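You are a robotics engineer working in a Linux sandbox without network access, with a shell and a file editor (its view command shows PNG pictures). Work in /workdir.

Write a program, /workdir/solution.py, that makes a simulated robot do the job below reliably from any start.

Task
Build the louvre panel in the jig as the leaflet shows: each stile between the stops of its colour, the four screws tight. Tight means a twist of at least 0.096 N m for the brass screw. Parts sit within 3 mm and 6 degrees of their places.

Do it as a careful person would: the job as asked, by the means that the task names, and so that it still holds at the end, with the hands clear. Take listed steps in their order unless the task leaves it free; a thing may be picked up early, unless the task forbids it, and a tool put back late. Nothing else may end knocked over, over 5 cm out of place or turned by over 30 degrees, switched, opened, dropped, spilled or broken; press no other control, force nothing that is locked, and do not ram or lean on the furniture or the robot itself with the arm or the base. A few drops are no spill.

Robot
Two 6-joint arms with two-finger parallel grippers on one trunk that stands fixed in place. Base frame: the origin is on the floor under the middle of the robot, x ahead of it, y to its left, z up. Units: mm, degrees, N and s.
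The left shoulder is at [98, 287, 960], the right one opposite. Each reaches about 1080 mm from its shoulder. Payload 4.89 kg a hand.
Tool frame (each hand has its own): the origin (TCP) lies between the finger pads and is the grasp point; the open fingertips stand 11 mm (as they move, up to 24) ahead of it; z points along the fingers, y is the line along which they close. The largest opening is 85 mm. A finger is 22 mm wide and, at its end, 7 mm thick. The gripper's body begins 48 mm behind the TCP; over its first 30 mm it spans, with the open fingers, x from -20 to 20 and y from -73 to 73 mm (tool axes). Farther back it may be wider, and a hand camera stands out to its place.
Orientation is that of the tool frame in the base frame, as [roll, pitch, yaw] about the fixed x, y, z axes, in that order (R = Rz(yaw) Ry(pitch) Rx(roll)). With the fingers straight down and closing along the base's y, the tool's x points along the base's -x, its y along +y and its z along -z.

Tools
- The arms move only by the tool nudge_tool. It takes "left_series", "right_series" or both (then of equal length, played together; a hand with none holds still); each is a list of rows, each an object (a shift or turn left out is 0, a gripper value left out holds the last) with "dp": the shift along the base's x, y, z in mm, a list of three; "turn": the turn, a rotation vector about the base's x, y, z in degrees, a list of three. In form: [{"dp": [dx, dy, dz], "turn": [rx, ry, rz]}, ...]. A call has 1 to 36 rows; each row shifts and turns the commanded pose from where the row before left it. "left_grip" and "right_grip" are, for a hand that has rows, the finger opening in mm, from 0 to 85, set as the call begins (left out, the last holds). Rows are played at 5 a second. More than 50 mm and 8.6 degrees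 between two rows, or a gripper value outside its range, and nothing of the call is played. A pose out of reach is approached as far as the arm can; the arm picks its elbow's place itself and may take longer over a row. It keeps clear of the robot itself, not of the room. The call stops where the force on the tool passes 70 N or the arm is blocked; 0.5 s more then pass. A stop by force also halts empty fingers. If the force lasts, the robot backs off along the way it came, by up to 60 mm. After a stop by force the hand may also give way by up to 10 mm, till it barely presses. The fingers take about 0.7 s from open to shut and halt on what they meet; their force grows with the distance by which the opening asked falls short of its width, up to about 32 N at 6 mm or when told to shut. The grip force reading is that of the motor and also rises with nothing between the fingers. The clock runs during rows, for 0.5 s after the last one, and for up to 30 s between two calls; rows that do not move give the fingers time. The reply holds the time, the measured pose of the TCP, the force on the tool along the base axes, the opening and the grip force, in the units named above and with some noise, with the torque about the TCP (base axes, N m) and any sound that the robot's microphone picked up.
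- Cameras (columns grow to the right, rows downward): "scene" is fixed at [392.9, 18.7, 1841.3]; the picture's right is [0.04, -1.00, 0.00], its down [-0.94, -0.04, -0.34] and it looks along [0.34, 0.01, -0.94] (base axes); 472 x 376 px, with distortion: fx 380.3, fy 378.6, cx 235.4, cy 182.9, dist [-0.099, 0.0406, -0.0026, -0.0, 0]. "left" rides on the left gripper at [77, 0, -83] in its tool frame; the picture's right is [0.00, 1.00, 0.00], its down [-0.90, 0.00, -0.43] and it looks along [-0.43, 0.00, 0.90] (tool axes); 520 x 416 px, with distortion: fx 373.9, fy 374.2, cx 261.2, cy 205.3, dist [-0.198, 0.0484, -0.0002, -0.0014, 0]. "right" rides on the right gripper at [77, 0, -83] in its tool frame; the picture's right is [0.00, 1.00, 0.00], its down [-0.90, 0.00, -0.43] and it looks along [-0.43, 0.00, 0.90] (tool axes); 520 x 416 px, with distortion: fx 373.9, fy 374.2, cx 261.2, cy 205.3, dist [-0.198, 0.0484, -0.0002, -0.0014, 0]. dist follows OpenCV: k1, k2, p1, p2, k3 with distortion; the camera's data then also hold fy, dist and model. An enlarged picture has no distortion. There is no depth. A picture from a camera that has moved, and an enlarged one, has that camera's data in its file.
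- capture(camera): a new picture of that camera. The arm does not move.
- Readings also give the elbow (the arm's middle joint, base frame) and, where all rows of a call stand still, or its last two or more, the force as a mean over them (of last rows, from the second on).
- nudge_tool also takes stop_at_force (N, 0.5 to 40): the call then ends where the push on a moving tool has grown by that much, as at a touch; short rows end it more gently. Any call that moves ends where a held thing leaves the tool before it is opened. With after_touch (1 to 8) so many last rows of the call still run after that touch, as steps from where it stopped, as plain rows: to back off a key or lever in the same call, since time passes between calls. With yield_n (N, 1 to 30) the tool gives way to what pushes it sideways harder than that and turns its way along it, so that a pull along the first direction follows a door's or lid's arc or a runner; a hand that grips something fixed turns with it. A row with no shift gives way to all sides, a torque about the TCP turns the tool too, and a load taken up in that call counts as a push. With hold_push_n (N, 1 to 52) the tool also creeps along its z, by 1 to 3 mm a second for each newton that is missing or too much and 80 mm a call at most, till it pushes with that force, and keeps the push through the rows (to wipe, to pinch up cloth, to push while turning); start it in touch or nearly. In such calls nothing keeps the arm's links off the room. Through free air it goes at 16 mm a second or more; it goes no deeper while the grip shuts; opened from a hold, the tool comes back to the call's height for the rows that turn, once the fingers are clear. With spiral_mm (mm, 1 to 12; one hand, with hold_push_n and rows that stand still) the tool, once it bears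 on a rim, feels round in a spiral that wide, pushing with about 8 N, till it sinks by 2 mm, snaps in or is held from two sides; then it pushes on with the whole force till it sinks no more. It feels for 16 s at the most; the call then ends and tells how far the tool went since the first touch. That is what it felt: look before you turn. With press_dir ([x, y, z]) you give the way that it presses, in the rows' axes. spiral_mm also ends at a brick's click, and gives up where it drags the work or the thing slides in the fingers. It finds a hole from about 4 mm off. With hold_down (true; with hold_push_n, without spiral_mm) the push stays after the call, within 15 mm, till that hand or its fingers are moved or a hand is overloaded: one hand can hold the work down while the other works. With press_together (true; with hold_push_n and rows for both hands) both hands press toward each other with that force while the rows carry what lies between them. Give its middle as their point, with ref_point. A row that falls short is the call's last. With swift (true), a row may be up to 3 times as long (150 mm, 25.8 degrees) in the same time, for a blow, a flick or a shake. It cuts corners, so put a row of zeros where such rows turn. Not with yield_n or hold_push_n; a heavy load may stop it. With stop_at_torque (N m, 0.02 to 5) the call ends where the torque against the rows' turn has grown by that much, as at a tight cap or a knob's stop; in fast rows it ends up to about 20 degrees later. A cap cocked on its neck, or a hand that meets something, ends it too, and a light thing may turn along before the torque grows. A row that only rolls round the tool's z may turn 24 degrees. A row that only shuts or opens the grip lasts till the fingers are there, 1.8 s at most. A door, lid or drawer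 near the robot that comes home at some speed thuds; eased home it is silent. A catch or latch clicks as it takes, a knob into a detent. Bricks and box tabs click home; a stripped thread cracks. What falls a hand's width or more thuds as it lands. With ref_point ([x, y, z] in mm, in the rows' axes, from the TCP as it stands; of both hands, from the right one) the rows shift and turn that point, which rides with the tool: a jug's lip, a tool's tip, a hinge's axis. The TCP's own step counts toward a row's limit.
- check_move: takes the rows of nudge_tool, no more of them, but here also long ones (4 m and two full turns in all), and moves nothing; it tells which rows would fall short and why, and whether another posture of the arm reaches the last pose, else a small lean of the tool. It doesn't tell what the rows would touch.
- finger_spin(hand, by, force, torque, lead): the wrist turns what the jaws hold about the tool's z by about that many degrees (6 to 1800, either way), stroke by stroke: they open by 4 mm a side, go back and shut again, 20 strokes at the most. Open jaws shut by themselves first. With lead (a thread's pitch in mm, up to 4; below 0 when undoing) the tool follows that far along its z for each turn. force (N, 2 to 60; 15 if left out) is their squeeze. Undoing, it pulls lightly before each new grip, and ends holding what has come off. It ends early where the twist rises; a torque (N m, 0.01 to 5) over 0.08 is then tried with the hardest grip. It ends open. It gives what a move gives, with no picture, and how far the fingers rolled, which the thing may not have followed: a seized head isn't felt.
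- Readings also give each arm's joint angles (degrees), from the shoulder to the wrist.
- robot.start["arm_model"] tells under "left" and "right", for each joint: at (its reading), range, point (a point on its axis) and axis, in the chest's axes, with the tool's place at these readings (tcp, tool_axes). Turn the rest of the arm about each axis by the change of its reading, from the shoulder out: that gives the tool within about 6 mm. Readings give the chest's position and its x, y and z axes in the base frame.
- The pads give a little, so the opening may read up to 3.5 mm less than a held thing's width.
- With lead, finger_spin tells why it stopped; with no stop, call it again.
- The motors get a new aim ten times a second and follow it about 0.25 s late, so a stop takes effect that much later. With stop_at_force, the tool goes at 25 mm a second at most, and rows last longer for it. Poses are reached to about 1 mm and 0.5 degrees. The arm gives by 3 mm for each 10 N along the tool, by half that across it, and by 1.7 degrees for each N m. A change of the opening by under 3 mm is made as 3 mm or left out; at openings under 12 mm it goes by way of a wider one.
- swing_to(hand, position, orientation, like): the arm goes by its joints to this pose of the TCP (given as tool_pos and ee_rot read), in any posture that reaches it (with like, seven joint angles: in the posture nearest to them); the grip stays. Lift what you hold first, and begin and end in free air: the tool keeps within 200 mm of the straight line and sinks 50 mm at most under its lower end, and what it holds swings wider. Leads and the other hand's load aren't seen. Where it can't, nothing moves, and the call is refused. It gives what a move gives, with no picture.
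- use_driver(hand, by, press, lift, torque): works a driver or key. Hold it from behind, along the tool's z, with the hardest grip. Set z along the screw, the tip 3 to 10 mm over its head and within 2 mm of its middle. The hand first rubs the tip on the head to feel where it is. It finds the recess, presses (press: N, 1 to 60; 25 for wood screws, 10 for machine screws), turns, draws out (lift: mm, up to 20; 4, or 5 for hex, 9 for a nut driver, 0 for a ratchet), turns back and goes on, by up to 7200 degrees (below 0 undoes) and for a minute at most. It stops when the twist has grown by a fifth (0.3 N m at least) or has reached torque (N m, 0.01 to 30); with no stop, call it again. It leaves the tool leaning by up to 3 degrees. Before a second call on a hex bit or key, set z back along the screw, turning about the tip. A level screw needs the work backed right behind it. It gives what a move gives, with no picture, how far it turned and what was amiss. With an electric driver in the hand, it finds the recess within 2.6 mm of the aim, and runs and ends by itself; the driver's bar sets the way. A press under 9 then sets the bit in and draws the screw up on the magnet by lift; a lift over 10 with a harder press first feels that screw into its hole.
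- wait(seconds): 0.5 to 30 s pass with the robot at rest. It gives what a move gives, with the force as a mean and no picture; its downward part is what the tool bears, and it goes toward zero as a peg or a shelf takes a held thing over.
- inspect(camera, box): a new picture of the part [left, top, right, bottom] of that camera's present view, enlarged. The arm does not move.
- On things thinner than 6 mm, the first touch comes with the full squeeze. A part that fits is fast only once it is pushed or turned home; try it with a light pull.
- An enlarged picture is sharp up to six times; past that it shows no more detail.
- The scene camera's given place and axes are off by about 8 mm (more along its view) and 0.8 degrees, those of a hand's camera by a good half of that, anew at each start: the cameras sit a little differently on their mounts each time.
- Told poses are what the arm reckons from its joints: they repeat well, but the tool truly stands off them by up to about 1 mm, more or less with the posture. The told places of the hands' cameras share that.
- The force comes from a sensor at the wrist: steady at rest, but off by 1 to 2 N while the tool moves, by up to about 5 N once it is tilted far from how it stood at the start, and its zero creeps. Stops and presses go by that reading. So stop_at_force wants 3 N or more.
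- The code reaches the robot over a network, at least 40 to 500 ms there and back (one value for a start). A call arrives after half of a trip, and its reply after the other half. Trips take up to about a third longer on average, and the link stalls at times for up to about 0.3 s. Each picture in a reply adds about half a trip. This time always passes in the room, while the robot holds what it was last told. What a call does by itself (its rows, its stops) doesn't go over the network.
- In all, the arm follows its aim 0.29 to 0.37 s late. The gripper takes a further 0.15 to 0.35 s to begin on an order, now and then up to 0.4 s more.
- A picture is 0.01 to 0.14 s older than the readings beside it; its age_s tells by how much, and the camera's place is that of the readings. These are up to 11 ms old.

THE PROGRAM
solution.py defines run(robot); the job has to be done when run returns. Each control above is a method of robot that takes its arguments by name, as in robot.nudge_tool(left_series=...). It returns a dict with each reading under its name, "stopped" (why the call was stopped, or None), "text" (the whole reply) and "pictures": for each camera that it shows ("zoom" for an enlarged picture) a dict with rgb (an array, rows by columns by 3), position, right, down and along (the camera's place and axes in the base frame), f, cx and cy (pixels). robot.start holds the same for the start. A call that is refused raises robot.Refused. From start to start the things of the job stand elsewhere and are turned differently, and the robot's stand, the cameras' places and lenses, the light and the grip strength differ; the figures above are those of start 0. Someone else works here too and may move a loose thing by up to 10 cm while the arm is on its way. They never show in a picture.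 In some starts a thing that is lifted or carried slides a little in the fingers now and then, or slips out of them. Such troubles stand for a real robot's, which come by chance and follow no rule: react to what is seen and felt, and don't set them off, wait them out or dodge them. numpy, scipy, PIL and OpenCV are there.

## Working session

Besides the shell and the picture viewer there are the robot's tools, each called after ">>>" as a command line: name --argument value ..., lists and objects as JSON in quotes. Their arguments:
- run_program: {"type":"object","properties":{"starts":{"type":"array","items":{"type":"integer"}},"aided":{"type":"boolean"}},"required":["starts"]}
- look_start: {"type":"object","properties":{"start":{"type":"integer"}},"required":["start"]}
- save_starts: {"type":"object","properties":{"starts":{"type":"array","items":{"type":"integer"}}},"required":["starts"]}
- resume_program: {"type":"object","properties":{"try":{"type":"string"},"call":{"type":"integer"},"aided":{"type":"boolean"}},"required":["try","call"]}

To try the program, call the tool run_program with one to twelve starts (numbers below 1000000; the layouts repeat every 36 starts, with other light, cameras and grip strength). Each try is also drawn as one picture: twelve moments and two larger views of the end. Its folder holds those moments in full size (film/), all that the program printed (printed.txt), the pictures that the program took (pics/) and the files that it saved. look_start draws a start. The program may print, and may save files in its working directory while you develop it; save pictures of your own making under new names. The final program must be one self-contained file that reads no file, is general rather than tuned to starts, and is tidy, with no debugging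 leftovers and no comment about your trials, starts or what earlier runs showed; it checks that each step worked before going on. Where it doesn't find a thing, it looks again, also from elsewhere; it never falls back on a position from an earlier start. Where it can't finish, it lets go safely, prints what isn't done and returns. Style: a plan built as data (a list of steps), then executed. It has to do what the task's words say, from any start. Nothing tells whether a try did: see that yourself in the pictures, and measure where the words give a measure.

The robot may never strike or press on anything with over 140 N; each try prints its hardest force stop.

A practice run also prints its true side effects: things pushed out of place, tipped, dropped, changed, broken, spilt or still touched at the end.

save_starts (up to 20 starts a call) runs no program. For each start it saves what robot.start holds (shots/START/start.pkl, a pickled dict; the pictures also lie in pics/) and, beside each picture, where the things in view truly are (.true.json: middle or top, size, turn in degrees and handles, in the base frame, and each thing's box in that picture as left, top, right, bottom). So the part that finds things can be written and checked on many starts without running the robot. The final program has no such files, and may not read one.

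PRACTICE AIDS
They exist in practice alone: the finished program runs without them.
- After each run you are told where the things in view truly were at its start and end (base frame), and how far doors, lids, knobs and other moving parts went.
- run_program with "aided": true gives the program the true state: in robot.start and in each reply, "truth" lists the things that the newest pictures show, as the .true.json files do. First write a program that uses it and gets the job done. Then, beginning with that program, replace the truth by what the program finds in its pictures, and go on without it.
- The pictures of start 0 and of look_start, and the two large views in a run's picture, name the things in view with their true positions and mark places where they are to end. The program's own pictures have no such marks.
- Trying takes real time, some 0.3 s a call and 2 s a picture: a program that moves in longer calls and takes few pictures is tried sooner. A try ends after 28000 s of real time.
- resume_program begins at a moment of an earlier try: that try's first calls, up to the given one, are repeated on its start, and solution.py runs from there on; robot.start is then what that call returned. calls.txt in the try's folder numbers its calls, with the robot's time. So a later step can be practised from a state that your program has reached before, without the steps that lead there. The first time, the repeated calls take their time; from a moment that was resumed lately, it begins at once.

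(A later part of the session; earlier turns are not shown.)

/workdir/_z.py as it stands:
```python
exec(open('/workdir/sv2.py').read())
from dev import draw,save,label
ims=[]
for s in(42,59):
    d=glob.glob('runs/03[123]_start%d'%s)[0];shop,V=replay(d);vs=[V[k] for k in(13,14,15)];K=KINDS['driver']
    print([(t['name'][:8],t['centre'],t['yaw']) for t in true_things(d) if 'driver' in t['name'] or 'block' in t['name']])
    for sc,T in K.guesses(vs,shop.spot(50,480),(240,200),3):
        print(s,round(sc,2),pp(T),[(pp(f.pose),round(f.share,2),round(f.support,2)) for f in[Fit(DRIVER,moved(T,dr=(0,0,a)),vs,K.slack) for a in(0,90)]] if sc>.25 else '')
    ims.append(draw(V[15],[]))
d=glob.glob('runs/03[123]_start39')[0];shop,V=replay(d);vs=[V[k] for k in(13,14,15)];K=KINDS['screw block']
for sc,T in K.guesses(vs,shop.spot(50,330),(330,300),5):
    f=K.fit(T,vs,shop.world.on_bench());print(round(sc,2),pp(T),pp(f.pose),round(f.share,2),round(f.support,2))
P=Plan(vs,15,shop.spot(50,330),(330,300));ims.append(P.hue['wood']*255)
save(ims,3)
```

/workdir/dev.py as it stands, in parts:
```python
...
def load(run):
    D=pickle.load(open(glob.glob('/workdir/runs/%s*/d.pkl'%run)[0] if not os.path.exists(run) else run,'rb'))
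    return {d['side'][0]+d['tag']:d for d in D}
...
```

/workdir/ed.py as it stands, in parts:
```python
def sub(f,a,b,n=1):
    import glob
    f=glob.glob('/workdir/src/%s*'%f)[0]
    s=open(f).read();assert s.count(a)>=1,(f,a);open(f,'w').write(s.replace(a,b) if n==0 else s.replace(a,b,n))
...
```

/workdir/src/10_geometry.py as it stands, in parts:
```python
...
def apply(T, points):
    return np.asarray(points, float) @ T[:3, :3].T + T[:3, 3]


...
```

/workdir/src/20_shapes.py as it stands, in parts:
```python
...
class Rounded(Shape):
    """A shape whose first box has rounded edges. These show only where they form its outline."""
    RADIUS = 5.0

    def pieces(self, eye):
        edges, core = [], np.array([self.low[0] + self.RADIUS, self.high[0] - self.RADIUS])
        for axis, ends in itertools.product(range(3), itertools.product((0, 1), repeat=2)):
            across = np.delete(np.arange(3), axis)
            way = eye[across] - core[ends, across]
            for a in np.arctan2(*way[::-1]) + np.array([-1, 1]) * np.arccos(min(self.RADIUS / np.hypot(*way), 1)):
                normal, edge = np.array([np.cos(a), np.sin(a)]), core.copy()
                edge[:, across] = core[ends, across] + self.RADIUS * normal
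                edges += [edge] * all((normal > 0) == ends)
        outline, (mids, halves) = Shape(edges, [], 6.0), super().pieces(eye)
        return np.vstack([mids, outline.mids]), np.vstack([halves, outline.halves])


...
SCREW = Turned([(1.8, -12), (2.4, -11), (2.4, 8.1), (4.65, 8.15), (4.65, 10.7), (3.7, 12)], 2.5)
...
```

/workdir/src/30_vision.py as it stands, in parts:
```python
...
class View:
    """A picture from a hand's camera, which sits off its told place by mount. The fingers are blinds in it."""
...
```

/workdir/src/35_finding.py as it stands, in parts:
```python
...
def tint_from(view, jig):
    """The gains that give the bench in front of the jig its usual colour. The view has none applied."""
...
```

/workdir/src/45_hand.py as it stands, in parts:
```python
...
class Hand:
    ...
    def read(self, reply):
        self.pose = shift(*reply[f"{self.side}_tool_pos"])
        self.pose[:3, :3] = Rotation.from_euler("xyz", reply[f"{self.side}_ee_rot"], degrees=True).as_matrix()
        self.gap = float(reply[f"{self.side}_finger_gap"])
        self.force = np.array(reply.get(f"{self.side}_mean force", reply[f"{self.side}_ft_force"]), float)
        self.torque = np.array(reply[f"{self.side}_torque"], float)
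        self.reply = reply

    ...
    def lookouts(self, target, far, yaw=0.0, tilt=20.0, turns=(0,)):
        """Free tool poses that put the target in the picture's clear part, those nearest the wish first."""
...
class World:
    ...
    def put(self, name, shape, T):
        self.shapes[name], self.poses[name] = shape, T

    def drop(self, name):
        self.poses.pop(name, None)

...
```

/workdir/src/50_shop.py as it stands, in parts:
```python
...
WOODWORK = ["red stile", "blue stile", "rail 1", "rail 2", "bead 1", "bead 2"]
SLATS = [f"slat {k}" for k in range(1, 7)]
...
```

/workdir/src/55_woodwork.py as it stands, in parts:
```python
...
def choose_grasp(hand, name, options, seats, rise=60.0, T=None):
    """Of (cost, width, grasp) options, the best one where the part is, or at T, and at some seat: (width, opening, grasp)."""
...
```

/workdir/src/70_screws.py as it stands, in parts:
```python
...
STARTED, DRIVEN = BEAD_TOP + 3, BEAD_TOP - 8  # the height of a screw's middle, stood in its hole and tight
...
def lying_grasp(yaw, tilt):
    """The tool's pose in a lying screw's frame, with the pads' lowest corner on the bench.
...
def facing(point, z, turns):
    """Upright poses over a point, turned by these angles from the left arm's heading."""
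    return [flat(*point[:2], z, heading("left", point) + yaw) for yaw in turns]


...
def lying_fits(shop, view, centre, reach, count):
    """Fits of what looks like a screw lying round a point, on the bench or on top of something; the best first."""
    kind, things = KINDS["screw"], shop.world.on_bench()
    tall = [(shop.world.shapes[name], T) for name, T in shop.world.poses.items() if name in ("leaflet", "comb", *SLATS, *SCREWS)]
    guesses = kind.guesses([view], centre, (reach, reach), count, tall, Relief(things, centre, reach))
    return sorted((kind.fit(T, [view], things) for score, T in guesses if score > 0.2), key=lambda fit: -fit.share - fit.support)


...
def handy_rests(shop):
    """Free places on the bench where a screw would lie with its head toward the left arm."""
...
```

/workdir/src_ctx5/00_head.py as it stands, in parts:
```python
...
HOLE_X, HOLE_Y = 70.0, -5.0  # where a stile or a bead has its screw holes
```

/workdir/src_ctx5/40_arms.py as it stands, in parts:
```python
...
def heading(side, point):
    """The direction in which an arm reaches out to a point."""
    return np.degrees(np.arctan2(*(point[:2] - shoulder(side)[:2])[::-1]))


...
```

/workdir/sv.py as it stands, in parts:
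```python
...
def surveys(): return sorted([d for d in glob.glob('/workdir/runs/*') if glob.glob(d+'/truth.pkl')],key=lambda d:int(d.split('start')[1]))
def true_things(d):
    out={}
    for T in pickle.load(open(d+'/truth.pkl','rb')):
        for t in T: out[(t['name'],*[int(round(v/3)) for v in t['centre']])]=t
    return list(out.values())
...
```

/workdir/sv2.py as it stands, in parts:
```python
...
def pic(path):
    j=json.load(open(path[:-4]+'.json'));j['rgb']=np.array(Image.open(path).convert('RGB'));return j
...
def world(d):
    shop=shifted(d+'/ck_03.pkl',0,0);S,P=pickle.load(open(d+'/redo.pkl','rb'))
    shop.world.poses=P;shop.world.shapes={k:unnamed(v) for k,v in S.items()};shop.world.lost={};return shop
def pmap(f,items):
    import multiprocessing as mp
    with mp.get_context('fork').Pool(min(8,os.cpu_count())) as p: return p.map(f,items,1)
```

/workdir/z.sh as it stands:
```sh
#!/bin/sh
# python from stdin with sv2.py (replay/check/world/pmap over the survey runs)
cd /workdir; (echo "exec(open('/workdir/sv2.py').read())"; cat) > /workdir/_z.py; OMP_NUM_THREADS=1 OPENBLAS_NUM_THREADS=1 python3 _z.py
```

```bash
cd /workdir && sed -n 100,237p src/20_shapes.py; cat th.py | head -40; cat sv.py; cat ed.py
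```

```text
def circle(x, y, z, radius, sides=8):
    angles = (np.arange(sides) + 0.5) * 2 * np.pi / sides
    r = radius * (1 + 0.5 * (np.pi / sides) ** 2 * 0.85)
    return loop([(x + r * np.cos(a), y + r * np.sin(a), z) for a in angles])


def box_edges(xs, ys, zs):
    uprights = [((x, y, zs[0]), (x, y, zs[1])) for x in xs for y in ys]
    return rectangle(xs, ys, zs[0]) + rectangle(xs, ys, zs[1]) + uprights


def around(*sizes):
    return [(-s / 2, s / 2) for s in sizes]


def stile_shape(side):
    """The teeth face +y. The grooves run down toward -x if side is 1, toward +x if it is -1."""
    edges = rectangle((-135, 135), (-15, 15), -18)
    edges += [((-135, -15, 18), (135, -15, 18))]
    for s in (-1, 1):
        edges += [((135 * s, -15, 18), (135 * s, 15, 18))]
        edges += [((135 * s, y, -18), (135 * s, y, 18)) for y in (-15, 15)]
        edges += rectangle((105 * s, 133 * s), (-14, 3), 18) + circle(HOLE_X * s, HOLE_Y, 18, 2.65)
        edges += [((x * s, 5, 16.7), (x * s, 15, 16.7)) for x in (113.8, 126.2)]
        edges += [((x * s, 15, -14), (x * s, 15, 16.7)) for x in (113.8, 126.2)]
        edges += [((113.8 * s, 5, 18), (126.2 * s, 5, 18))]
    mouths = np.arange(-64, 97, 32.0)
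    for x in mouths:
        edges += [(((x - 6.5) * side, 5, 17), ((x - 6.5) * side, 15, 17)),
                  (((x - 6) * side, 5, 18), ((x + 2) * side, 5, 18)),
                  (((x - 7) * side, 15, 17), ((x - 30) * side, 15, -6))]
    for a, b in zip([-112.5, *(mouths + 6)], [*(mouths - 7.5), 112.5]):
        edges += [((a * side, 15, 18), (b * side, 15, 18))]
    return Shape(edges, [around(270, 30, 36)])


def rail_shape():
    body = around(149, 30, 36)
    edges = [((-74.5, y, z), (74.5, y, z)) for y in (-15, 15) for z in (-18, 18)]
    boxes = [body]
    for s in (-1, 1):
        x, end = 74.5 * s, 84.5 * s
        boxes.append([(x, end), (-5.8, 5.8), (-14, 18)])
        edges += loop([(end, -5.8, -14), (end, 5.8, -14), (end, 5.8, 18), (end, -5.8, 18)])
        edges += [((x, -15, -18), (x, 15, -18))]
        for t in (-1, 1):
            edges += [((x, 5.8 * t, 18), (x, 15 * t, 18)), ((x, 15 * t, -18), (x, 15 * t, 18))]
            edges += [((x, 5.8 * t, z), (end, 5.8 * t, z)) for z in (-14, 18)]
    return Shape(edges, boxes)


def bead_shape():
    body = around(270, 30, 8)
    edges = box_edges(*body)[:8] + circle(-HOLE_X, HOLE_Y, 4, 3) + circle(HOLE_X, HOLE_Y, 4, 3)
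    return Shape(edges, [body])


def slat_shape():
    """Standing on edge, with its thickness along y."""
    body = around(169, 6.8, 37.4)
    return Shape(box_edges(*body), [body], piece=7.0)


def jig_shape():
    """The origin is the middle of the plate's top; the red stops are on the -x side."""
    plate = [(-124.4, 124.4), (-164.3, 164.3), (-12, 0)]
    edges, boxes = rectangle(plate[0], plate[1], 0), [plate]
    for s, t in itertools.product((-1, 1), repeat=2):
        xs, (inner, bevel, outer) = (78 * s, 118.7 * s), (136.7 * t, 140.6 * t, 152.6 * t)
        edges += [((xs[0], y, z), (xs[1], y, z))
                  for y, z in ((outer, 42), (bevel, 42), (inner, 40.5), (inner, 0), (outer, 0))]
        for x in xs:
            edges += [((x, bevel, 42), (x, outer, 42)), ((x, inner, 0), (x, outer, 0)),
                      ((x, inner, 0), (x, inner, 40.5)), ((x, outer, 0), (x, outer, 42))]
        block = [(105.5 * s, 118.5 * s), (100.2 * t, 129.3 * t), (0, 41)]
        edges += rectangle(block[0], block[1], 41)
        boxes += [[xs, (inner, outer), (0, 42)], block]
    return Shape(edges, boxes)


def comb_shape():
    """The origin is on the bench; the slats stand across it, 32 mm apart."""
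    racks = [[(-100, 100), (47.4 * s, 62.6 * s), (0, 22)] for s in (-1, 1)]
    return Shape([edge for rack in racks for edge in rectangle(*rack[:2], 22)], [[(-92, 92), (-50, 50), (0, 4)], *racks])


def block(xs, ys, zs):
    return Shape([], [[xs, ys, zs]])


def plain_block(length, width, height):
    body = [*around(length, width), (0, height)]
    return Shape(box_edges(*body), [body])


def ring(radius):
    return Shape(circle(0, 0, 0, radius, 12), [[*around(2 * radius, 2 * radius), (-1, -0.5)]])


def driver_shape():
    """The electric driver, upright, with the middle of the cross on its top at the origin."""
    edges = []
    for s in (-1, 1):
        edges += loop([(21 * s, -13, -94), (21 * s, 13, -94), (21 * s, 13, -30), (21 * s, -13, -30)])
        for swap in (slice(None), slice(None, None, -1)):
            strokes = [((1.1 * s, t * 1.1), (1.1 * s, t * 5)) for t in (-1, 1)] + [((5 * s, -1.1), (5 * s, 1.1))]
            edges += [((*a[swap], 0), (*b[swap], 0)) for a, b in strokes]
    boxes = [[(-21, 21), (-21, 21), (-118, 0)], [(-13, 13), (-34, 34), (-146, -118)], [(-3, 3), (-3, 3), (-BIT, -146)]]
    return Rounded(edges, boxes, piece=6.0)


def fingertip(gap):
    """How far the fingertips stand ahead of the TCP at this opening."""
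    return np.sqrt(57.15 ** 2 - (gap / 2 - 6.1) ** 2) - 32.75


def gripper_shape(gap):
    """The pads' outline and the boxes of fingers and links, in the tool frame."""
    tip, half = fingertip(gap), gap / 2
    edges, boxes = [], []
    for s in (-1, 1):
        inner, outer = (half + 0.15) * s, (half + 6.7) * s
        edges += [((-11, inner, tip - 34), (-11, inner, tip - 5)), ((11, outer, tip - 12), (11, outer, tip - 4)),
                  ((10, inner, tip - 3.3), (10, outer, tip - 3.3))]
        boxes += [[(-10.9, 10.9), (inner, outer), (tip - 38, tip - 4.5)],
                  [(-7, 7), (inner, outer), (tip - 38, tip)],
                  [(-7, 7), (inner, (half + 14) * s), (tip - 45, tip - 9)],
                  [(-20, 20), ((half + 1) * s, (half + 17) * s), (tip - 70, tip - 36)],
                  [(-15, 15), (inner, (half + 38) * s), (tip - 70, tip - 38)]]
    return Shape(edges, boxes, piece=4.0)


STILE = {"red": stile_shape(1), "blue": stile_shape(-1)}
RAIL, BEAD, SLAT, JIG = rail_shape(), bead_shape(), slat_shape(), jig_shape()
COMB, DRIVER, SCREW_BLOCK, TOOL_BLOCK = comb_shape(), driver_shape(), plain_block(190, 32, 15), plain_block(190, 70, 70)
SCREW = Turned([(1.8, -12), (2.4, -11), (2.4, 8.1), (4.65, 8.15), (4.65, 10.7), (3.7, 12)], 2.5)
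TIP = Turned([(0.7, 0), (2.9, 6), (3, 60)], 4.0)  # the driver's bit
HOLE, SOCKET = ring(3), ring(5.2)  # in a bead, in the tool block
import glob,pickle
for f in sorted(glob.glob('/workdir/src/*.py')): exec(compile(open(f).read(),f,'exec'))
exec(open('/workdir/devlib.py').read())
class R:
    start={f'{s}_{k}':v for s in('left','right') for k,v in dict(tool_pos=[500,0,1000],ee_rot=[180,0,180],finger_gap=85,ft_force=[0,0,0],torque=[0,0,0]).items()}
def fake(shop):
    for r in(shop.left,shop.right):
        def play(poses,grip=None,r=r,**k):
            r.aim=r.pose=poses[-1]
            if grip is not None: r.gap=grip
            return False
        r.play=play;r.look=lambda r=r:print('   look',r.side,pp(r.pose),joints_for(r.side,r.pose)[0].round())
def shifted(path,dx,dy):
  shop=Shop(R());restore(shop,path);fake(shop)
  S=shift(dx,dy)
  for k in shop.world.poses:
    if k!='bench': shop.world.poses[k]=S@shop.world.poses[k]
  for h in(shop.left,shop.right): h.jig=S@h.jig
  return shop
import copy
for dx,dy in((0,0),(50,-150),(50,0),(0,-150)):
  shop=shifted('/workdir/runs/025_start0/ck_19.pkl',dx,dy);L=shop.left;r=shop.right;print('==',dx,dy)
  options = [(abs(lean - 46) / 4, 42.0, turn(z=flip) @ shift(z=-24) @ turn(y=-lean) @ FINGERS_DOWN) for flip in (0, 180) for lean in (42, 46, 50, 54)]
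  T=shop.world.poses['driver'];L.look_at(apply(T, (0, 0, -30)), 200, heading("left", T[:3, 3]), 35)
  w,o,g=choose_grasp(L,'driver',options,[above(seat, 2) for seat in driver_seats(shop, SCREWS[0])],50.)
  L.travel(above(T@g,50),o);L.load=DRIVER,inverse(g);L.held='driver';L.gap=42;shop.world.drop('driver');L.line(above(L.aim,36))
  for name in SCREWS:
   try:
    shop.park(r)
    way=best_seat(L,[above(seat,2) for seat in driver_seats(shop,name)],20.)
    L.travel(above(driver_seats(shop,name)[way],16)@inverse(L.load[1]))
    [r.look_at(apply(shop.world.poses[name], (0, 0, 22)), 200, yaw, 50, (0, -15, 15)) for yaw in (25, 95)]
    L.line(above(L.aim,-28));print('   room',r.room([r.pose]))
    hold_bead(shop,name);r.line(above(r.aim,24));shop.park(r);L.line(above(L.aim,32))
   except Trouble as t: print(t)
  guess=flat(*T[:2,3],810,0);L.look_at(guess[:3, 3], 230, heading("left", guess[:3, 3]), 45);L.travel(above(T@g,85))
import glob,pickle,re
def surveys(): return sorted([d for d in glob.glob('/workdir/runs/*') if glob.glob(d+'/truth.pkl')],key=lambda d:int(d.split('start')[1]))
def true_things(d):
    out={}
    for T in pickle.load(open(d+'/truth.pkl','rb')):
        for t in T: out[(t['name'],*[int(round(v/3)) for v in t['centre']])]=t
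    return list(out.values())
import os
def raw_views(d,side,a,b,tint=None):
    from dev import View,pic,ck
    h=ck(d+'/ck_03.pkl')['hands'][side]
    calls=[int(l.split()[0]) for l in open(d+'/calls.txt') if 'capture' in l]
    fs=sorted(f for f in glob.glob(d+'/pics/*.png') if not os.path.basename(f).startswith('000'))[-len(calls):]
    return [View(pic(f),85,h['mount'],h['tint'] if tint is None else tint) for c,f in zip(calls,fs) if a<=c<=b and side in f]
def sub(f,a,b,n=1):
    import glob
    f=glob.glob('/workdir/src/%s*'%f)[0]
    s=open(f).read();assert s.count(a)>=1,(f,a);open(f,'w').write(s.replace(a,b) if n==0 else s.replace(a,b,n))
def cut(f,a,b,new):
    "replace from a up to (not including) b"
    import glob
    f=glob.glob('/workdir/src/%s*'%f)[0]
    s=open(f).read();i=s.index(a);j=s.index(b,i) if b else len(s);open(f,'w').write(s[:i]+new+s[j:])
```

```bash
cd /workdir && python3 - <<'E'
from ed import *
sub('20','RADIUS = 5.0','RADIUS = 6.0')
sub('20','[(-21, 21), (-21, 21), (-118, 0)], [(-13, 13), (-34, 34), (-146, -118)]','[(-21, 21), (-21, 21), (-108, 0)], [(-13, 13), (-34, 34), (-146, -108)]')
E
time ./z.sh <<E
print([r for r in pmap(check,surveys()) if r[1]])
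E
```

```text
[('39', ['screw block']), ('61', ['slat 6'])]
real	2m38.926s
user	4m55.519s
sys	0m2.962s
```

```bash
cd /workdir && cat src/30_vision.py; sed -n 1,74p src/20_shapes.py
```

```text
# ---------------------------------------------------------------- fitting shapes to pictures

def told_pose(picture):
    """The camera's pose as the robot reckons it: x right, y down, z along the view."""
    u, _, v = np.linalg.svd(np.array([picture["right"], picture["down"], picture["along"]], float).T)
    T = shift(*picture["position"])
    T[:3, :3] = u @ v
    return T


LENS = shift(76.9, 0, -82.1) @ turn(y=-25.48) @ turn(z=90)  # a hand's camera in the tool frame, as built


class View:
    """A picture from a hand's camera, which sits off its told place by mount. The fingers are blinds in it."""

    def __init__(self, picture, gap, mount, tint):
        self.rgb = np.minimum(np.asarray(picture["rgb"], np.float32) * np.float32(tint), 255)
        self.told = told_pose(picture)
        self.pose, self.tool = self.told @ mount, self.told @ inverse(LENS)
        self.blinds = [(gripper_shape(gap), self.tool)]
        self.focal = np.array([picture["f"], picture.get("fy", picture["f"])], float)
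        self.centre = np.array([picture["cx"], picture["cy"]], float)
        self.dist = np.array(picture.get("dist", np.zeros(5)), float)
        self.size = np.array(self.rgb.shape[1::-1])
        self.smooth = cv2.GaussianBlur(self.rgb, (0, 0), 0.7)

    def pixels(self, local):
        """Where points in the camera's frame fall in the picture."""
        depth = np.maximum(local[..., 2], 1.0)
        x, y = local[..., 0] / depth, local[..., 1] / depth
        k1, k2, p1, p2, k3 = self.dist
        r = np.minimum(x * x + y * y, 4.0)
        bent = [x * k + 2 * p1 * x * y + p2 * (r + 2 * x * x), y * k + p1 * (r + 2 * y * y) + 2 * p2 * x * y]
        return np.stack(bent, -1) * self.focal + self.centre

    def project(self, points):
        return self.pixels(apply(inverse(self.pose), points))

    def ray(self, pixel):
        """The direction, in the base frame, in which this pixel looks."""
        guess = (np.asarray(pixel, float) - self.centre) / self.focal
        for _ in range(20):
            guess = guess + (pixel - self.pixels(np.append(guess, 1.0))) / self.focal
        return unit(self.pose[:3, :3] @ np.append(guess, 1.0))

    def inside(self, pixels, margin=2):
        return np.all((pixels >= margin) & (pixels <= self.size - 1 - margin), -1)

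    def sample(self, pixels, image=None):
        pixels = np.asarray(pixels, np.float32)
        image = self.smooth if image is None else image
        return cv2.remap(image, pixels[..., 0], pixels[..., 1], cv2.INTER_LINEAR, borderMode=cv2.BORDER_REPLICATE)

    def hidden(self, points, things, swell):
        """Which points lie behind the boxes of these (shape, pose) pairs, swollen by so many mm."""
        out = np.zeros(len(points), bool)
        for shape, T in things:
            back = inverse(T)
            out |= shape.meets(apply(back, self.pose[:3, 3]), apply(back, points), swell) < 1
        return out

    def free(self, others=()):
        """An image that is 0 where the fingers or these other things cover the picture, else 1."""
        mask = np.ones(self.rgb.shape[:2], np.float32)
        for shape, T in [*self.blinds, *others]:
            for low, high in zip(shape.low - 2, shape.high + 2):
                steps = [np.linspace(a, b, 7) for a, b in zip(low, high)]
                local = apply(inverse(self.pose) @ T, list(itertools.product(*steps)))
                local = local[local[:, 2] > 0.3 * np.hypot(local[:, 0], local[:, 1])]
                if len(local):
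                    cv2.fillConvexPoly(mask, cv2.convexHull(self.pixels(local).astype(np.int32)), 0.0)
        return mask

    def sees(self, points, others=(), own=None):
        points = np.atleast_2d(points)
        blinds = [blind for blind in self.blinds if blind[0] is not own]
        return (self.inside(self.project(points)) & ~self.hidden(points, blinds, 1.5)
                & ~self.hidden(points, others, 0.3))


class Trace:
    """The visible edge pieces of a shape in a view, and how the picture changes across each."""
    STEP = 0.5

    def __init__(self, view, shape, T, others, reach):
        self.view = view
        points, halves = shape.pieces(apply(inverse(T), view.pose[:3, 3]))
        mids, halves = apply(T, points), halves @ T[:3, :3].T
        keep = view.sees(mids - halves, others, shape) & view.sees(mids + halves, others, shape)
        along = view.project(mids + halves) - view.project(mids - halves)
        length = np.linalg.norm(along, axis=1)
        keep &= length > 1.0
        self.points = points[keep]
        self.owners = shape.owners[shape.meets(apply(inverse(T), view.pose[:3, 3]), shape.mids, -0.15) == 1][keep] if type(shape) is Shape else None  # dev
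        self.pixels, along = view.project(mids[keep]), along[keep]
        self.normals = along[:, ::-1] * [-1, 1] / length[keep, None]
        self.worth = np.sqrt(np.minimum(length[keep] / 10, 1.0))
        self.offsets = np.arange(-reach - 3, reach + 3.1, self.STEP)
        self.change = self.score = np.zeros((0, len(self.offsets)))
        if keep.any():
            self.read_profiles(along)

    def read_profiles(self, along):
        spots = (self.pixels[:, None, None] + along[:, None, None] * np.linspace(-0.45, 0.45, 7)[:, None, None]
                 + self.normals[:, None, None] * self.offsets[:, None])
        colours = self.view.sample(spots.reshape(-1, len(self.offsets), 2))
        colours = colours.reshape(len(self.pixels), 7, -1, 3).mean(1)
        self.change = np.linalg.norm(gaussian_filter1d(colours, 1.0, axis=1, order=1), axis=2) / self.STEP
        floor = 2.0 + 0.02 * colours.mean(2)
        ridge = self.change - gaussian_filter1d(self.change, 5.0, axis=1)
        self.score = np.clip(2.2 * ridge / (self.change + floor), 0, 1)

    def predict(self, T, camera=None):
        """How far, across its edge and in pixels, each piece would lie from where it was traced."""
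        local = apply(inverse(self.view.pose if camera is None else camera) @ T, self.points)
        return np.sum((self.view.pixels(local) - self.pixels) * self.normals, 1)

    def match(self, expected, width):
        """The edge nearest to each expected offset: its offset, and how much it counts."""
        c = self.change
        peaks = np.zeros_like(c)
        peaks[:, 1:-1] = (c[:, 1:-1] >= c[:, :-2]) & (c[:, 1:-1] > c[:, 2:])
        merit = peaks * self.score * np.exp(-0.5 * ((self.offsets - expected[:, None]) / width) ** 2)
        rows, k = np.arange(len(c)), np.clip(merit.argmax(1), 1, c.shape[1] - 2)
        a, b, d = c[rows, k - 1], c[rows, k], c[rows, k + 1]
        fraction = np.clip(0.5 * (a - d) / np.minimum(a - 2 * b + d, -1e-6), -0.5, 0.5)
        strength = np.where(merit[rows, k] > 0.02, np.minimum(self.score[rows, k] / 0.5, 1.0), 0.0)
        return self.offsets[k] + fraction * self.STEP, strength * self.worth


def slopes(predict, size):
    """The Jacobian of predict at zero."""
    base = predict(np.zeros(size))
    return np.stack([(predict(d) - base) / 0.05 for d in np.eye(size) * 0.05], 1)


def best_on_grid(traces, jacobians, slack):
    """The change within the slack that lays most edge pieces on edges. Tries the three loosest ways."""
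    spread = np.array([np.percentile(np.abs(column), 90) for column in np.vstack(jacobians).T]) * slack
    ways = np.argsort(-spread)[:3]
    counts = np.clip(np.ceil(spread[ways] / 1.5), 1, 14).astype(int)
    blur = max(0.8, 0.55 * (spread[ways] / counts).max())
    grid = np.zeros((np.prod(2 * counts + 1), 6), np.float32)
    grid[:, ways] = list(itertools.product(*[np.linspace(-1, 1, 2 * n + 1) for n in counts]))
    total = -0.002 * sum(len(t.points) for t in traces) * np.sum(grid ** 2, 1)
    grid *= slack
    for trace, J in zip(traces, jacobians):
        table = gaussian_filter1d(trace.score, blur / trace.STEP, axis=1) * trace.worth[:, None]
        index = (grid @ J.T.astype(np.float32) - trace.offsets[0]) / trace.STEP + 0.5
        index = np.clip(index, 0, table.shape[1] - 1).astype(np.int32)
        total += table[np.arange(len(table)), index].sum(1)
    return grid[total.argmax()].astype(float)


class Fit:
    """A shape's pose as fitted to views, starting from a guess.

    slack says how far off the guess may be along and about the shape's own axes. support is the share
    of its edges that were found, for the loose direction that has least; score is the edges found less those
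    missed; spread is the remaining doubt."""

    def __init__(self, shape, guess, views, slack, others=()):
        self.pose, self.share, self.support, self.score = guess, 0.0, 0.0, -np.inf
        slack = np.maximum(np.asarray(slack, float), 1e-3)
        self.spread = slack
        lever = np.abs([shape.low, shape.high]).max()
        play = np.linalg.norm(slack[:3]) + np.radians(slack[3:].max()) * lever
        taken = np.zeros(6)
        for stage, widths in enumerate([(2.5, 2.0, 1.5), (1.5, 1.2, 1.0), (1.0, 1.0)]):
            traces = []
            for view in views:
                scale = view.focal[0] / np.linalg.norm(self.pose[:3, 3] - view.pose[:3, 3])
                reach = np.ceil(np.clip(play * scale, 4, 60)) if stage == 0 else 4
                traces.append(Trace(view, shape, self.pose, others, reach))
            traces = [t for t in traces if len(t.points)]
            if sum(len(t.points) for t in traces) < 6:
                return
            jacobians = [slopes(lambda d, t=t: t.predict(nudged(self.pose, d)), 6) for t in traces]
            J = np.vstack(jacobians)
            d = best_on_grid(traces, jacobians, slack) if stage == 0 else np.zeros(6)
            for width in widths:
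                matches = [t.match(j @ d, width) for t, j in zip(traces, jacobians)]
                found, strength = (np.concatenate(part) for part in zip(*matches))
                for _ in range(3):
                    weights = strength / (1 + ((found - J @ d) / (0.6 * width)) ** 2) ** 2
                    normal = J.T @ (J * weights[:, None]) + np.diag(slack ** -2)
                    d = np.linalg.solve(normal, J.T @ (weights * found) - taken / slack ** 2)
            self.pose, taken = nudged(self.pose, d), taken + d
        worth = np.concatenate([t.worth for t in traces])
        hits = strength * (np.abs(found - J @ d) < 1.2)
        telling = J ** 2 * slack ** 2
        loose = worth @ telling > 4.0
        self.share, self.score = hits.sum() / worth.sum(), 2 * hits.sum() - worth.sum()
        self.support = min([self.share, *((hits @ telling)[loose] / (worth @ telling)[loose])])
        self.spread = np.sqrt(np.diag(np.linalg.inv(normal)))


def calibrate(views, jig):
    """A camera's mount and the jig's pose, from views of the jig and of the fingers in front of it."""
    slack = np.array([6, 6, 12, 0.8, 0.8, 0.8, 20, 20, 0.1, 0.03, 0.03, 3])
    corners = list(itertools.product((-100, 100), (-140, 140), (20,)))
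    seen = [inverse(v.pose) @ Fit(JIG, jig, [v], (14, 14, 4, 0.7, 0.7, 1.0)).pose for v in views]

    def misfit(x):
        gaps = [apply(nudged(v.told, x[:6]) @ T, corners) - apply(nudged(jig, x[6:]), corners)
                for v, T in zip(views, seen)]
        return np.r_[np.ravel(gaps), x / slack]

    x = least_squares(misfit, np.zeros(12), loss="soft_l1").x
    for width in (3.0, 2.0, 1.2, 1.2):
        rows = []
        for view in views:
            view.pose, T = nudged(view.told, x[:6]), nudged(jig, x[6:])
            for shape, pose, share in ((JIG, T, 1.0), (*view.blinds[0], 0.0)):
                trace = Trace(view, shape, pose, (), 7)
                J = slopes(lambda d: trace.predict(nudged(pose, d[6:] * share), nudged(view.pose, d[:6])), 12)
                rows.append((J, *trace.match(np.zeros(len(J)), width)))
        J, found, strength = (np.concatenate(part) for part in zip(*rows))
        d = np.zeros(12)
        for _ in range(4):
            weights = 4 * strength / (1 + ((found - J @ d) / (0.6 * width)) ** 2) ** 2
            d = np.linalg.solve(J.T @ (J * weights[:, None]) + np.diag(slack ** -2), J.T @ (weights * found) - x / slack ** 2)
        x = x + d
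    T = nudged(jig, x[6:])
    quality = np.mean((np.abs(found - J @ d) < 1) & (strength > 0))
    return nudged(np.eye(4), x[:6]), flat(*T[:2, 3], PLATE, yaw_of(T)), quality


# ---------------------------------------------------------------- shapes
# Each long part has its length along its own x, and its middle at its origin.

class Shape:
    """Edges to look for in pictures, and boxes that hide things and that the arms must miss."""

    def __init__(self, edges, boxes, piece=9.0):
        self.edges = np.array(edges, float).reshape(-1, 2, 3)
        boxes = np.array(boxes, float).reshape(-1, 3, 2)
        self.low, self.high = boxes.min(2), boxes.max(2)
        self.size = self.high.max(0, initial=0) - self.low.min(0, initial=0)
        mids, halves = [], []
        owners = []  # dev
        for a, b in self.edges:
            length = np.linalg.norm(b - a)
            trim = min(1.5, 0.2 * length) / length
            n = max(1, round(length / piece))
            for k in range(n):
                mids.append(a + (b - a) * (trim + (1 - 2 * trim) * (k + 0.5) / n))
                halves.append((b - a) * (1 - 2 * trim) * 0.5 / n)
                owners.append(owners[-1] + (k == 0) if owners else 0)  # dev
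        self.mids, self.halves = np.reshape(mids, (-1, 3)), np.reshape(halves, (-1, 3))
        self.owners = np.array(owners, int)  # dev

    def pieces(self, eye):
        """The middles and half lengths of the edge pieces that an eye at this point sees."""
        seen = self.meets(eye, self.mids, -0.15) == 1
        return self.mids[seen], self.halves[seen]

    def meets(self, eye, points, swell=0.0):
        """At what share of the way from the eye to each point the boxes, swollen by so many mm, are met; else 1."""
        way = points - eye
        way = np.where(np.abs(way) < 1e-6, 1e-6, way)[:, None]
        a, b = (self.low - swell - eye) / way, (self.high + swell - eye) / way
        enter, leave = np.minimum(a, b).max(2), np.maximum(a, b).min(2)
        return np.where((enter < leave) & (leave > 0), enter, 1.0).min(1, initial=1.0)

    def skin(self):
        """Points along the boxes' long edges, to stand for the shape while it is carried."""
        points = []
        for low, high in zip(self.low, self.high):
            counts = np.where(high - low == (high - low).max(), (high - low) // 12 + 2, 2).astype(int)
            points += itertools.product(*map(np.linspace, low, high, counts))
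        return np.array(points)


class Turned(Shape):
    """A round thing along z, given by the (radius, z) corners of its profile. Its edges are its outline."""

    def __init__(self, profile, piece):
        self.profile, self.piece = np.array(profile, float), piece
        spans = [(max(a[0], b[0]), a[1], b[1]) for a, b in zip(profile, profile[1:]) if b[1] - a[1] > 0.1]
        super().__init__([], [[(-r, r), (-r, r), (low, high)] for r, low, high in spans])

    def pieces(self, eye):
        edges, (radii, zs) = [], self.profile.T
        for r, z in self.profile:
            edges += circle(0, 0, z, r, max(12, round(6.3 * r / self.piece)))
        for (r, low), (s, high) in zip(self.profile, self.profile[1:]):
            touch = (r + (s - r) / (high - low) * (eye[2] - low)) / max(np.hypot(*eye[:2]), 1e-6)
            for a in np.arctan2(eye[1], eye[0]) + np.array([-1, 1]) * np.arccos(np.clip(touch, -1, 1)):
                edges += [((r * np.cos(a), r * np.sin(a), low), (s * np.cos(a), s * np.sin(a), high))] * int(abs(touch) < 1)
        cut = Shape(edges, [], self.piece)
        ways = (cut.mids - eye) / np.linalg.norm(cut.mids - eye, axis=1, keepdims=True)
        spots = cut.mids[:, None] + ways[:, None] * np.linspace(-1, 1, 161)[:, None] * np.ptp(zs)
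        depth = np.interp(spots[..., 2], zs, radii, 0, 0) - np.hypot(spots[..., 0], spots[..., 1])
        depth = np.minimum(depth, np.minimum(spots[..., 2] - zs[0], zs[-1] - spots[..., 2]))
        outer = depth.max(1) < 0.1
        return cut.mids[outer], cut.halves[outer]
```

```bash
cd /workdir; ./z.sh <<'E'
ds=surveys()
for d in ds:
    tt=[t for t in true_things(d) if 'screw' in t['name'] and 'driver' not in t['name'] and 'block' not in t['name'] and t['centre'][2]<750]
    c=pickle.load(open(d+'/ck_03.pkl','rb'))
    j=c['hands']['right']['jig']
    print(d[-2:],int(d[-2:])%36,j[:2,3].round(),[(t['centre'][:2],t['yaw']) for t in tt])
print(tt[:1], [t for t in true_things(ds[0]) if 'screw' in t['name']][:2])
E
```

```text
36 0 [778.  49.] [([849.0, 411.0], -167.0)]
37 1 [ 829. -101.] [([925.0, 234.0], 37.0), ([949.0, 79.0], -4.0)]
38 2 [777.  -0.] []
39 3 [778.  -1.] [([867.0, 453.0], -177.0)]
40 4 [778. -50.] []
41 5 [778. -51.] [([849.0, 382.0], -114.0), ([888.0, 298.0], 78.0)]
42 6 [778.  50.] []
43 7 [779. -51.] [([974.0, 316.0], 82.0)]
44 8 [778. -50.] [([876.0, 140.0], -3.0)]
45 9 [ 778. -100.] [([872.0, 92.0], 11.0)]
46 10 [778. -51.] [([934.0, 79.0], -3.0)]
47 11 [778. -50.] [([883.0, 371.0], 176.0)]
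48 12 [778. -50.] []
49 13 [777.  -0.] []
50 14 [778.  -1.] []
51 15 [779.  -0.] [([932.0, 347.0], 47.0)]
52 16 [778.  49.] [([868.0, 232.0], 132.0)]
53 17 [777. -49.] [([926.0, 392.0], -40.0), ([950.0, 19.0], -33.0)]
54 18 [779.  -1.] [([968.0, 478.0], 134.0)]
55 19 [829.  -0.] [([1044.0, 402.0], 163.0)]
56 20 [ 827. -100.] [([1034.0, 274.0], 93.0)]
57 21 [ 828. -101.] [([976.0, 384.0], 153.0)]
58 22 [ 778. -101.] []
59 23 [778.  -0.] [([859.0, 403.0], 12.0), ([941.0, 96.0], 134.0)]
60 24 [828. -50.] []
61 25 [828.  49.] [([930.0, 544.0], -11.0)]
62 26 [777. -50.] []
63 27 [778. -49.] [([952.0, 392.0], 64.0)]
64 28 [778. -50.] [([882.0, 361.0], 137.0)]
65 29 [778. -50.] [([894.0, 282.0], 15.0)]
66 30 [778. -50.] []
67 31 [779. -51.] [([955.0, 402.0], -23.0)]
68 32 [778.  50.] [([1062.0, 370.0], -13.0), ([875.0, 264.0], 124.0)]
69 33 [ 828. -100.] [([1020.0, 277.0], -179.0), ([926.0, 95.0], 102.0)]
70 34 [778.  49.] [([870.0, 481.0], 152.0), ([839.0, 242.0], -117.0)]
71 35 [778. -50.] [([954.0, 306.0], -157.0)]
[{'name': 'brass screw', 'centre': [954.0, 306.0, 743.0], 'size': [9.0, 9.0, 24.0], 'yaw': -157.0, 'tilt': 83, 'foot_top_z': [737.0, 750.0]}] [{'name': 'brass screw', 'centre': [849.0, 411.0, 743.0], 'size': [9.0, 9.0, 24.0], 'yaw': -167.0, 'tilt': 83, 'foot_top_z': [736.0, 750.0]}, {'name': 'brass screw', 'centre': [909.0, 381.0, 756.0], 'size': [9.0, 9.0, 24.0], 'yaw': -91.0, 'tilt': 0, 'foot_top_z': [744.0, 768.0]}]
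```

```bash
cd /workdir && cat > /tmp/a.py <<'E'
def f(d):
    global note,keep
    note=keep=lambda *a,**k:None
    tt=[t for t in true_things(d) if t['name']=='brass screw' and t['centre'][2]<750]
    if not tt: return d[-2:],[]
    shop=world(d);h=shop.left
    calls=[int(l.split()[0]) for l in open(d+'/calls.txt') if 'capture' in l]
    fs=sorted(f for f in glob.glob(d+'/pics/*.png') if not os.path.basename(f).startswith('000'))[-len(calls):]
    h.tint=tint_from(View(pic(fs[len(calls)-16]),85,h.mount,np.ones(3)),h.jig)
    V=[View(pic(f),85,h.mount,h.tint) for f in fs[-3:]]
    out=[]
    for t in tt:
        best=None
        for v in V:
            for fit in lying_fits(shop,v,np.array(t['centre']),36,3):
                if np.hypot(*(fit.pose[:2,3]-t['centre'][:2]))<6 and(best is None or fit.share+fit.support>best.share+best.support): best=fit
        out.append((t['centre'],t['yaw'],best and (round(np.degrees(np.arctan2(best.pose[1,2],best.pose[0,2]))),round(best.share+best.support,2))))
    return d[-2:],out
for r in pmap(f,surveys()):
    if r[1]: print(r[0],[(c[:2],y,b) for c,y,b in r[1]])
E
time ./z.sh < /tmp/a.py
```

```text
36 [([849.0, 411.0], -167.0, (78, np.float64(1.87)))]
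37 [([925.0, 234.0], 37.0, (-145, np.float64(2.0))), ([949.0, 79.0], -4.0, (176, np.float64(1.79)))]
39 [([867.0, 453.0], -177.0, (69, np.float64(1.74)))]
41 [([849.0, 382.0], -114.0, (132, np.float64(1.98))), ([888.0, 298.0], 78.0, (-34, np.float64(1.63)))]
43 [([974.0, 316.0], 82.0, (-32, np.float64(1.95)))]
44 [([876.0, 140.0], -3.0, (177, np.float64(2.0)))]
45 [([872.0, 92.0], 11.0, (-169, np.float64(2.0)))]
46 [([934.0, 79.0], -3.0, (177, np.float64(1.81)))]
47 [([883.0, 371.0], 176.0, (-67, np.float64(2.0)))]
51 [([932.0, 347.0], 47.0, (-133, np.float64(1.98)))]
52 [([868.0, 232.0], 132.0, (-112, np.float64(1.72)))]
53 [([926.0, 392.0], -40.0, (140, np.float64(1.99))), ([950.0, 19.0], -33.0, (-148, np.float64(1.93)))]
54 [([968.0, 478.0], 134.0, (-45, np.float64(1.6)))]
55 [([1044.0, 402.0], 163.0, (-89, np.float64(2.0)))]
56 [([1034.0, 274.0], 93.0, (-23, np.float64(1.73)))]
57 [([976.0, 384.0], 153.0, (-92, np.float64(2.0)))]
59 [([859.0, 403.0], 12.0, (-167, np.float64(1.96))), ([941.0, 96.0], 134.0, (-46, np.float64(2.0)))]
61 [([930.0, 544.0], -11.0, (168, np.float64(1.98)))]
63 [([952.0, 392.0], 64.0, (179, np.float64(1.75)))]
64 [([882.0, 361.0], 137.0, (-107, np.float64(2.0)))]
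65 [([894.0, 282.0], 15.0, (-166, np.float64(2.0)))]
67 [([955.0, 402.0], -23.0, (155, np.float64(2.0)))]
68 [([1062.0, 370.0], -13.0, (-134, np.float64(1.86))), ([875.0, 264.0], 124.0, (7, np.float64(1.7)))]
69 [([1020.0, 277.0], -179.0, (-63, np.float64(2.0))), ([926.0, 95.0], 102.0, (-143, np.float64(2.0)))]
70 [([870.0, 481.0], 152.0, (34, np.float64(1.8))), ([839.0, 242.0], -117.0, (-2, np.float64(2.0)))]
71 [([954.0, 306.0], -157.0, (24, np.float64(2.0)))]
real	0m4.014s
user	0m6.408s
sys	0m0.371s
```

```bash
cd /workdir && python3 - <<'E'
s=open('/tmp/a.py').read()
s=s.replace("out.append((t['centre'],t['yaw'],best and (round(np.degrees(np.arctan2(best.pose[1,2],best.pose[0,2]))),round(best.share+best.support,2))))","out.append(best.pose)")
s=s[:s.index('for r in pmap')]+"pickle.dump(dict(pmap(f,surveys())),open('/workdir/lying.pkl','wb'))\n"
open('/tmp/a2.py','w').write(s)
E
./z.sh < /tmp/a2.py; cat > /tmp/b.py <<'E'
LY=pickle.load(open('/workdir/lying.pkl','rb'))
def f(d):
    global note,keep
    note=keep=lambda *a,**k:None
    out=[]
    for T in LY[d[-2:]]:
        shop=world(d);hand=shop.left;W=shop.world
        for n in WOODWORK+SLATS: W.drop(n)
        W.put('s',SCREW,T)
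        res=[]
        for side,end in itertools.product((1,-1),(-1,1)):
            place=apply(hand.jig,(95*side,HOLE_X*end,44));seats=facing(place,STARTED,range(-45,46,15))
            options = [((60 - tilt) / 4, 9.0, lying_grasp(0, -tilt)) for tilt in (60, 56, 52, 48)]
            res.append(int(choose_grasp(hand,'s',options,seats,30.) is not None))
        rests=handy_rests(shop)
        options = [(abs(tilt) / 10 + extra, width, lying_grasp(yaw, tilt)) for tilt in range(-48, 49, 8)
               for width, yaws, extra in ((9.0, (0, 180), 0), (24.0, (90, 270), 3)) for yaw in yaws]
        c=choose_grasp(hand,'s',options,rests,30.);c0=choose_grasp(hand,'s',options,(),30.)
        out.append((T[:2,3].round().tolist(),round(np.degrees(np.arctan2(T[1,2],T[0,2]))),res,c and c[0],c0 and c0[0],len(hand.lookouts(T[:3,3],170,heading('left',T[:3,3]),10,(0,-20,20,-40,40)))))
    return d[-2:],out
for r in pmap(f,surveys()):
    for o in r[1]: print(r[0],*o)
E
time ./z.sh < /tmp/b.py
```

```text
36 [849.0, 411.0] 78 [0, 0, 0, 0] 24.0 9.0 73
37 [926.0, 235.0] -145 [1, 1, 1, 1] 9.0 9.0 33
37 [950.0, 79.0] 176 [0, 0, 0, 0] None None 15
39 [867.0, 453.0] 69 [0, 0, 0, 0] 24.0 24.0 0
41 [849.0, 381.0] 132 [0, 0, 0, 0] 24.0 9.0 22
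41 [885.0, 300.0] -34 [0, 0, 0, 0] 24.0 24.0 54
43 [974.0, 316.0] -32 [0, 0, 0, 0] 24.0 24.0 17
44 [877.0, 141.0] 177 [0, 0, 0, 0] 24.0 24.0 34
45 [873.0, 93.0] -169 [1, 1, 1, 1] 24.0 24.0 29
46 [935.0, 79.0] 177 [0, 0, 0, 0] 9.0 9.0 27
47 [884.0, 371.0] -67 [0, 0, 0, 0] 9.0 9.0 44
51 [933.0, 346.0] -133 [1, 1, 1, 1] 9.0 9.0 37
52 [868.0, 232.0] -112 [0, 0, 0, 0] None None 38
53 [926.0, 392.0] 140 [0, 0, 0, 0] 24.0 24.0 30
53 [950.0, 20.0] -148 [1, 1, 1, 1] 9.0 9.0 15
54 [969.0, 478.0] -45 [0, 0, 0, 0] 24.0 24.0 14
55 [1044.0, 405.0] -89 [0, 0, 0, 0] None None 5
56 [1035.0, 273.0] -23 [0, 0, 0, 0] None None 5
57 [976.0, 384.0] -92 [0, 0, 0, 0] None None 3
59 [859.0, 404.0] -167 [0, 0, 0, 0] 24.0 9.0 24
59 [941.0, 96.0] -46 [0, 0, 0, 0] 9.0 9.0 30
61 [930.0, 544.0] 168 [0, 0, 0, 0] None 9.0 0
63 [954.0, 394.0] 179 [0, 0, 0, 0] 24.0 24.0 29
64 [882.0, 361.0] -107 [1, 1, 1, 1] 9.0 9.0 16
65 [894.0, 283.0] -166 [1, 1, 1, 1] 9.0 9.0 45
67 [956.0, 403.0] 155 [0, 0, 0, 0] 24.0 24.0 11
68 [1060.0, 370.0] -134 [0, 0, 0, 0] None None 7
68 [876.0, 264.0] 7 [0, 0, 0, 0] 24.0 24.0 49
69 [1021.0, 277.0] -63 [0, 0, 0, 0] None None 8
69 [927.0, 95.0] -143 [0, 0, 0, 0] None 24.0 18
70 [869.0, 481.0] 34 [0, 0, 0, 0] 24.0 24.0 58
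70 [840.0, 242.0] -2 [0, 0, 0, 0] 24.0 9.0 51
71 [955.0, 306.0] 24 [0, 0, 0, 0] 9.0 9.0 29
real	0m4.164s
user	0m7.054s
sys	0m0.076s
```

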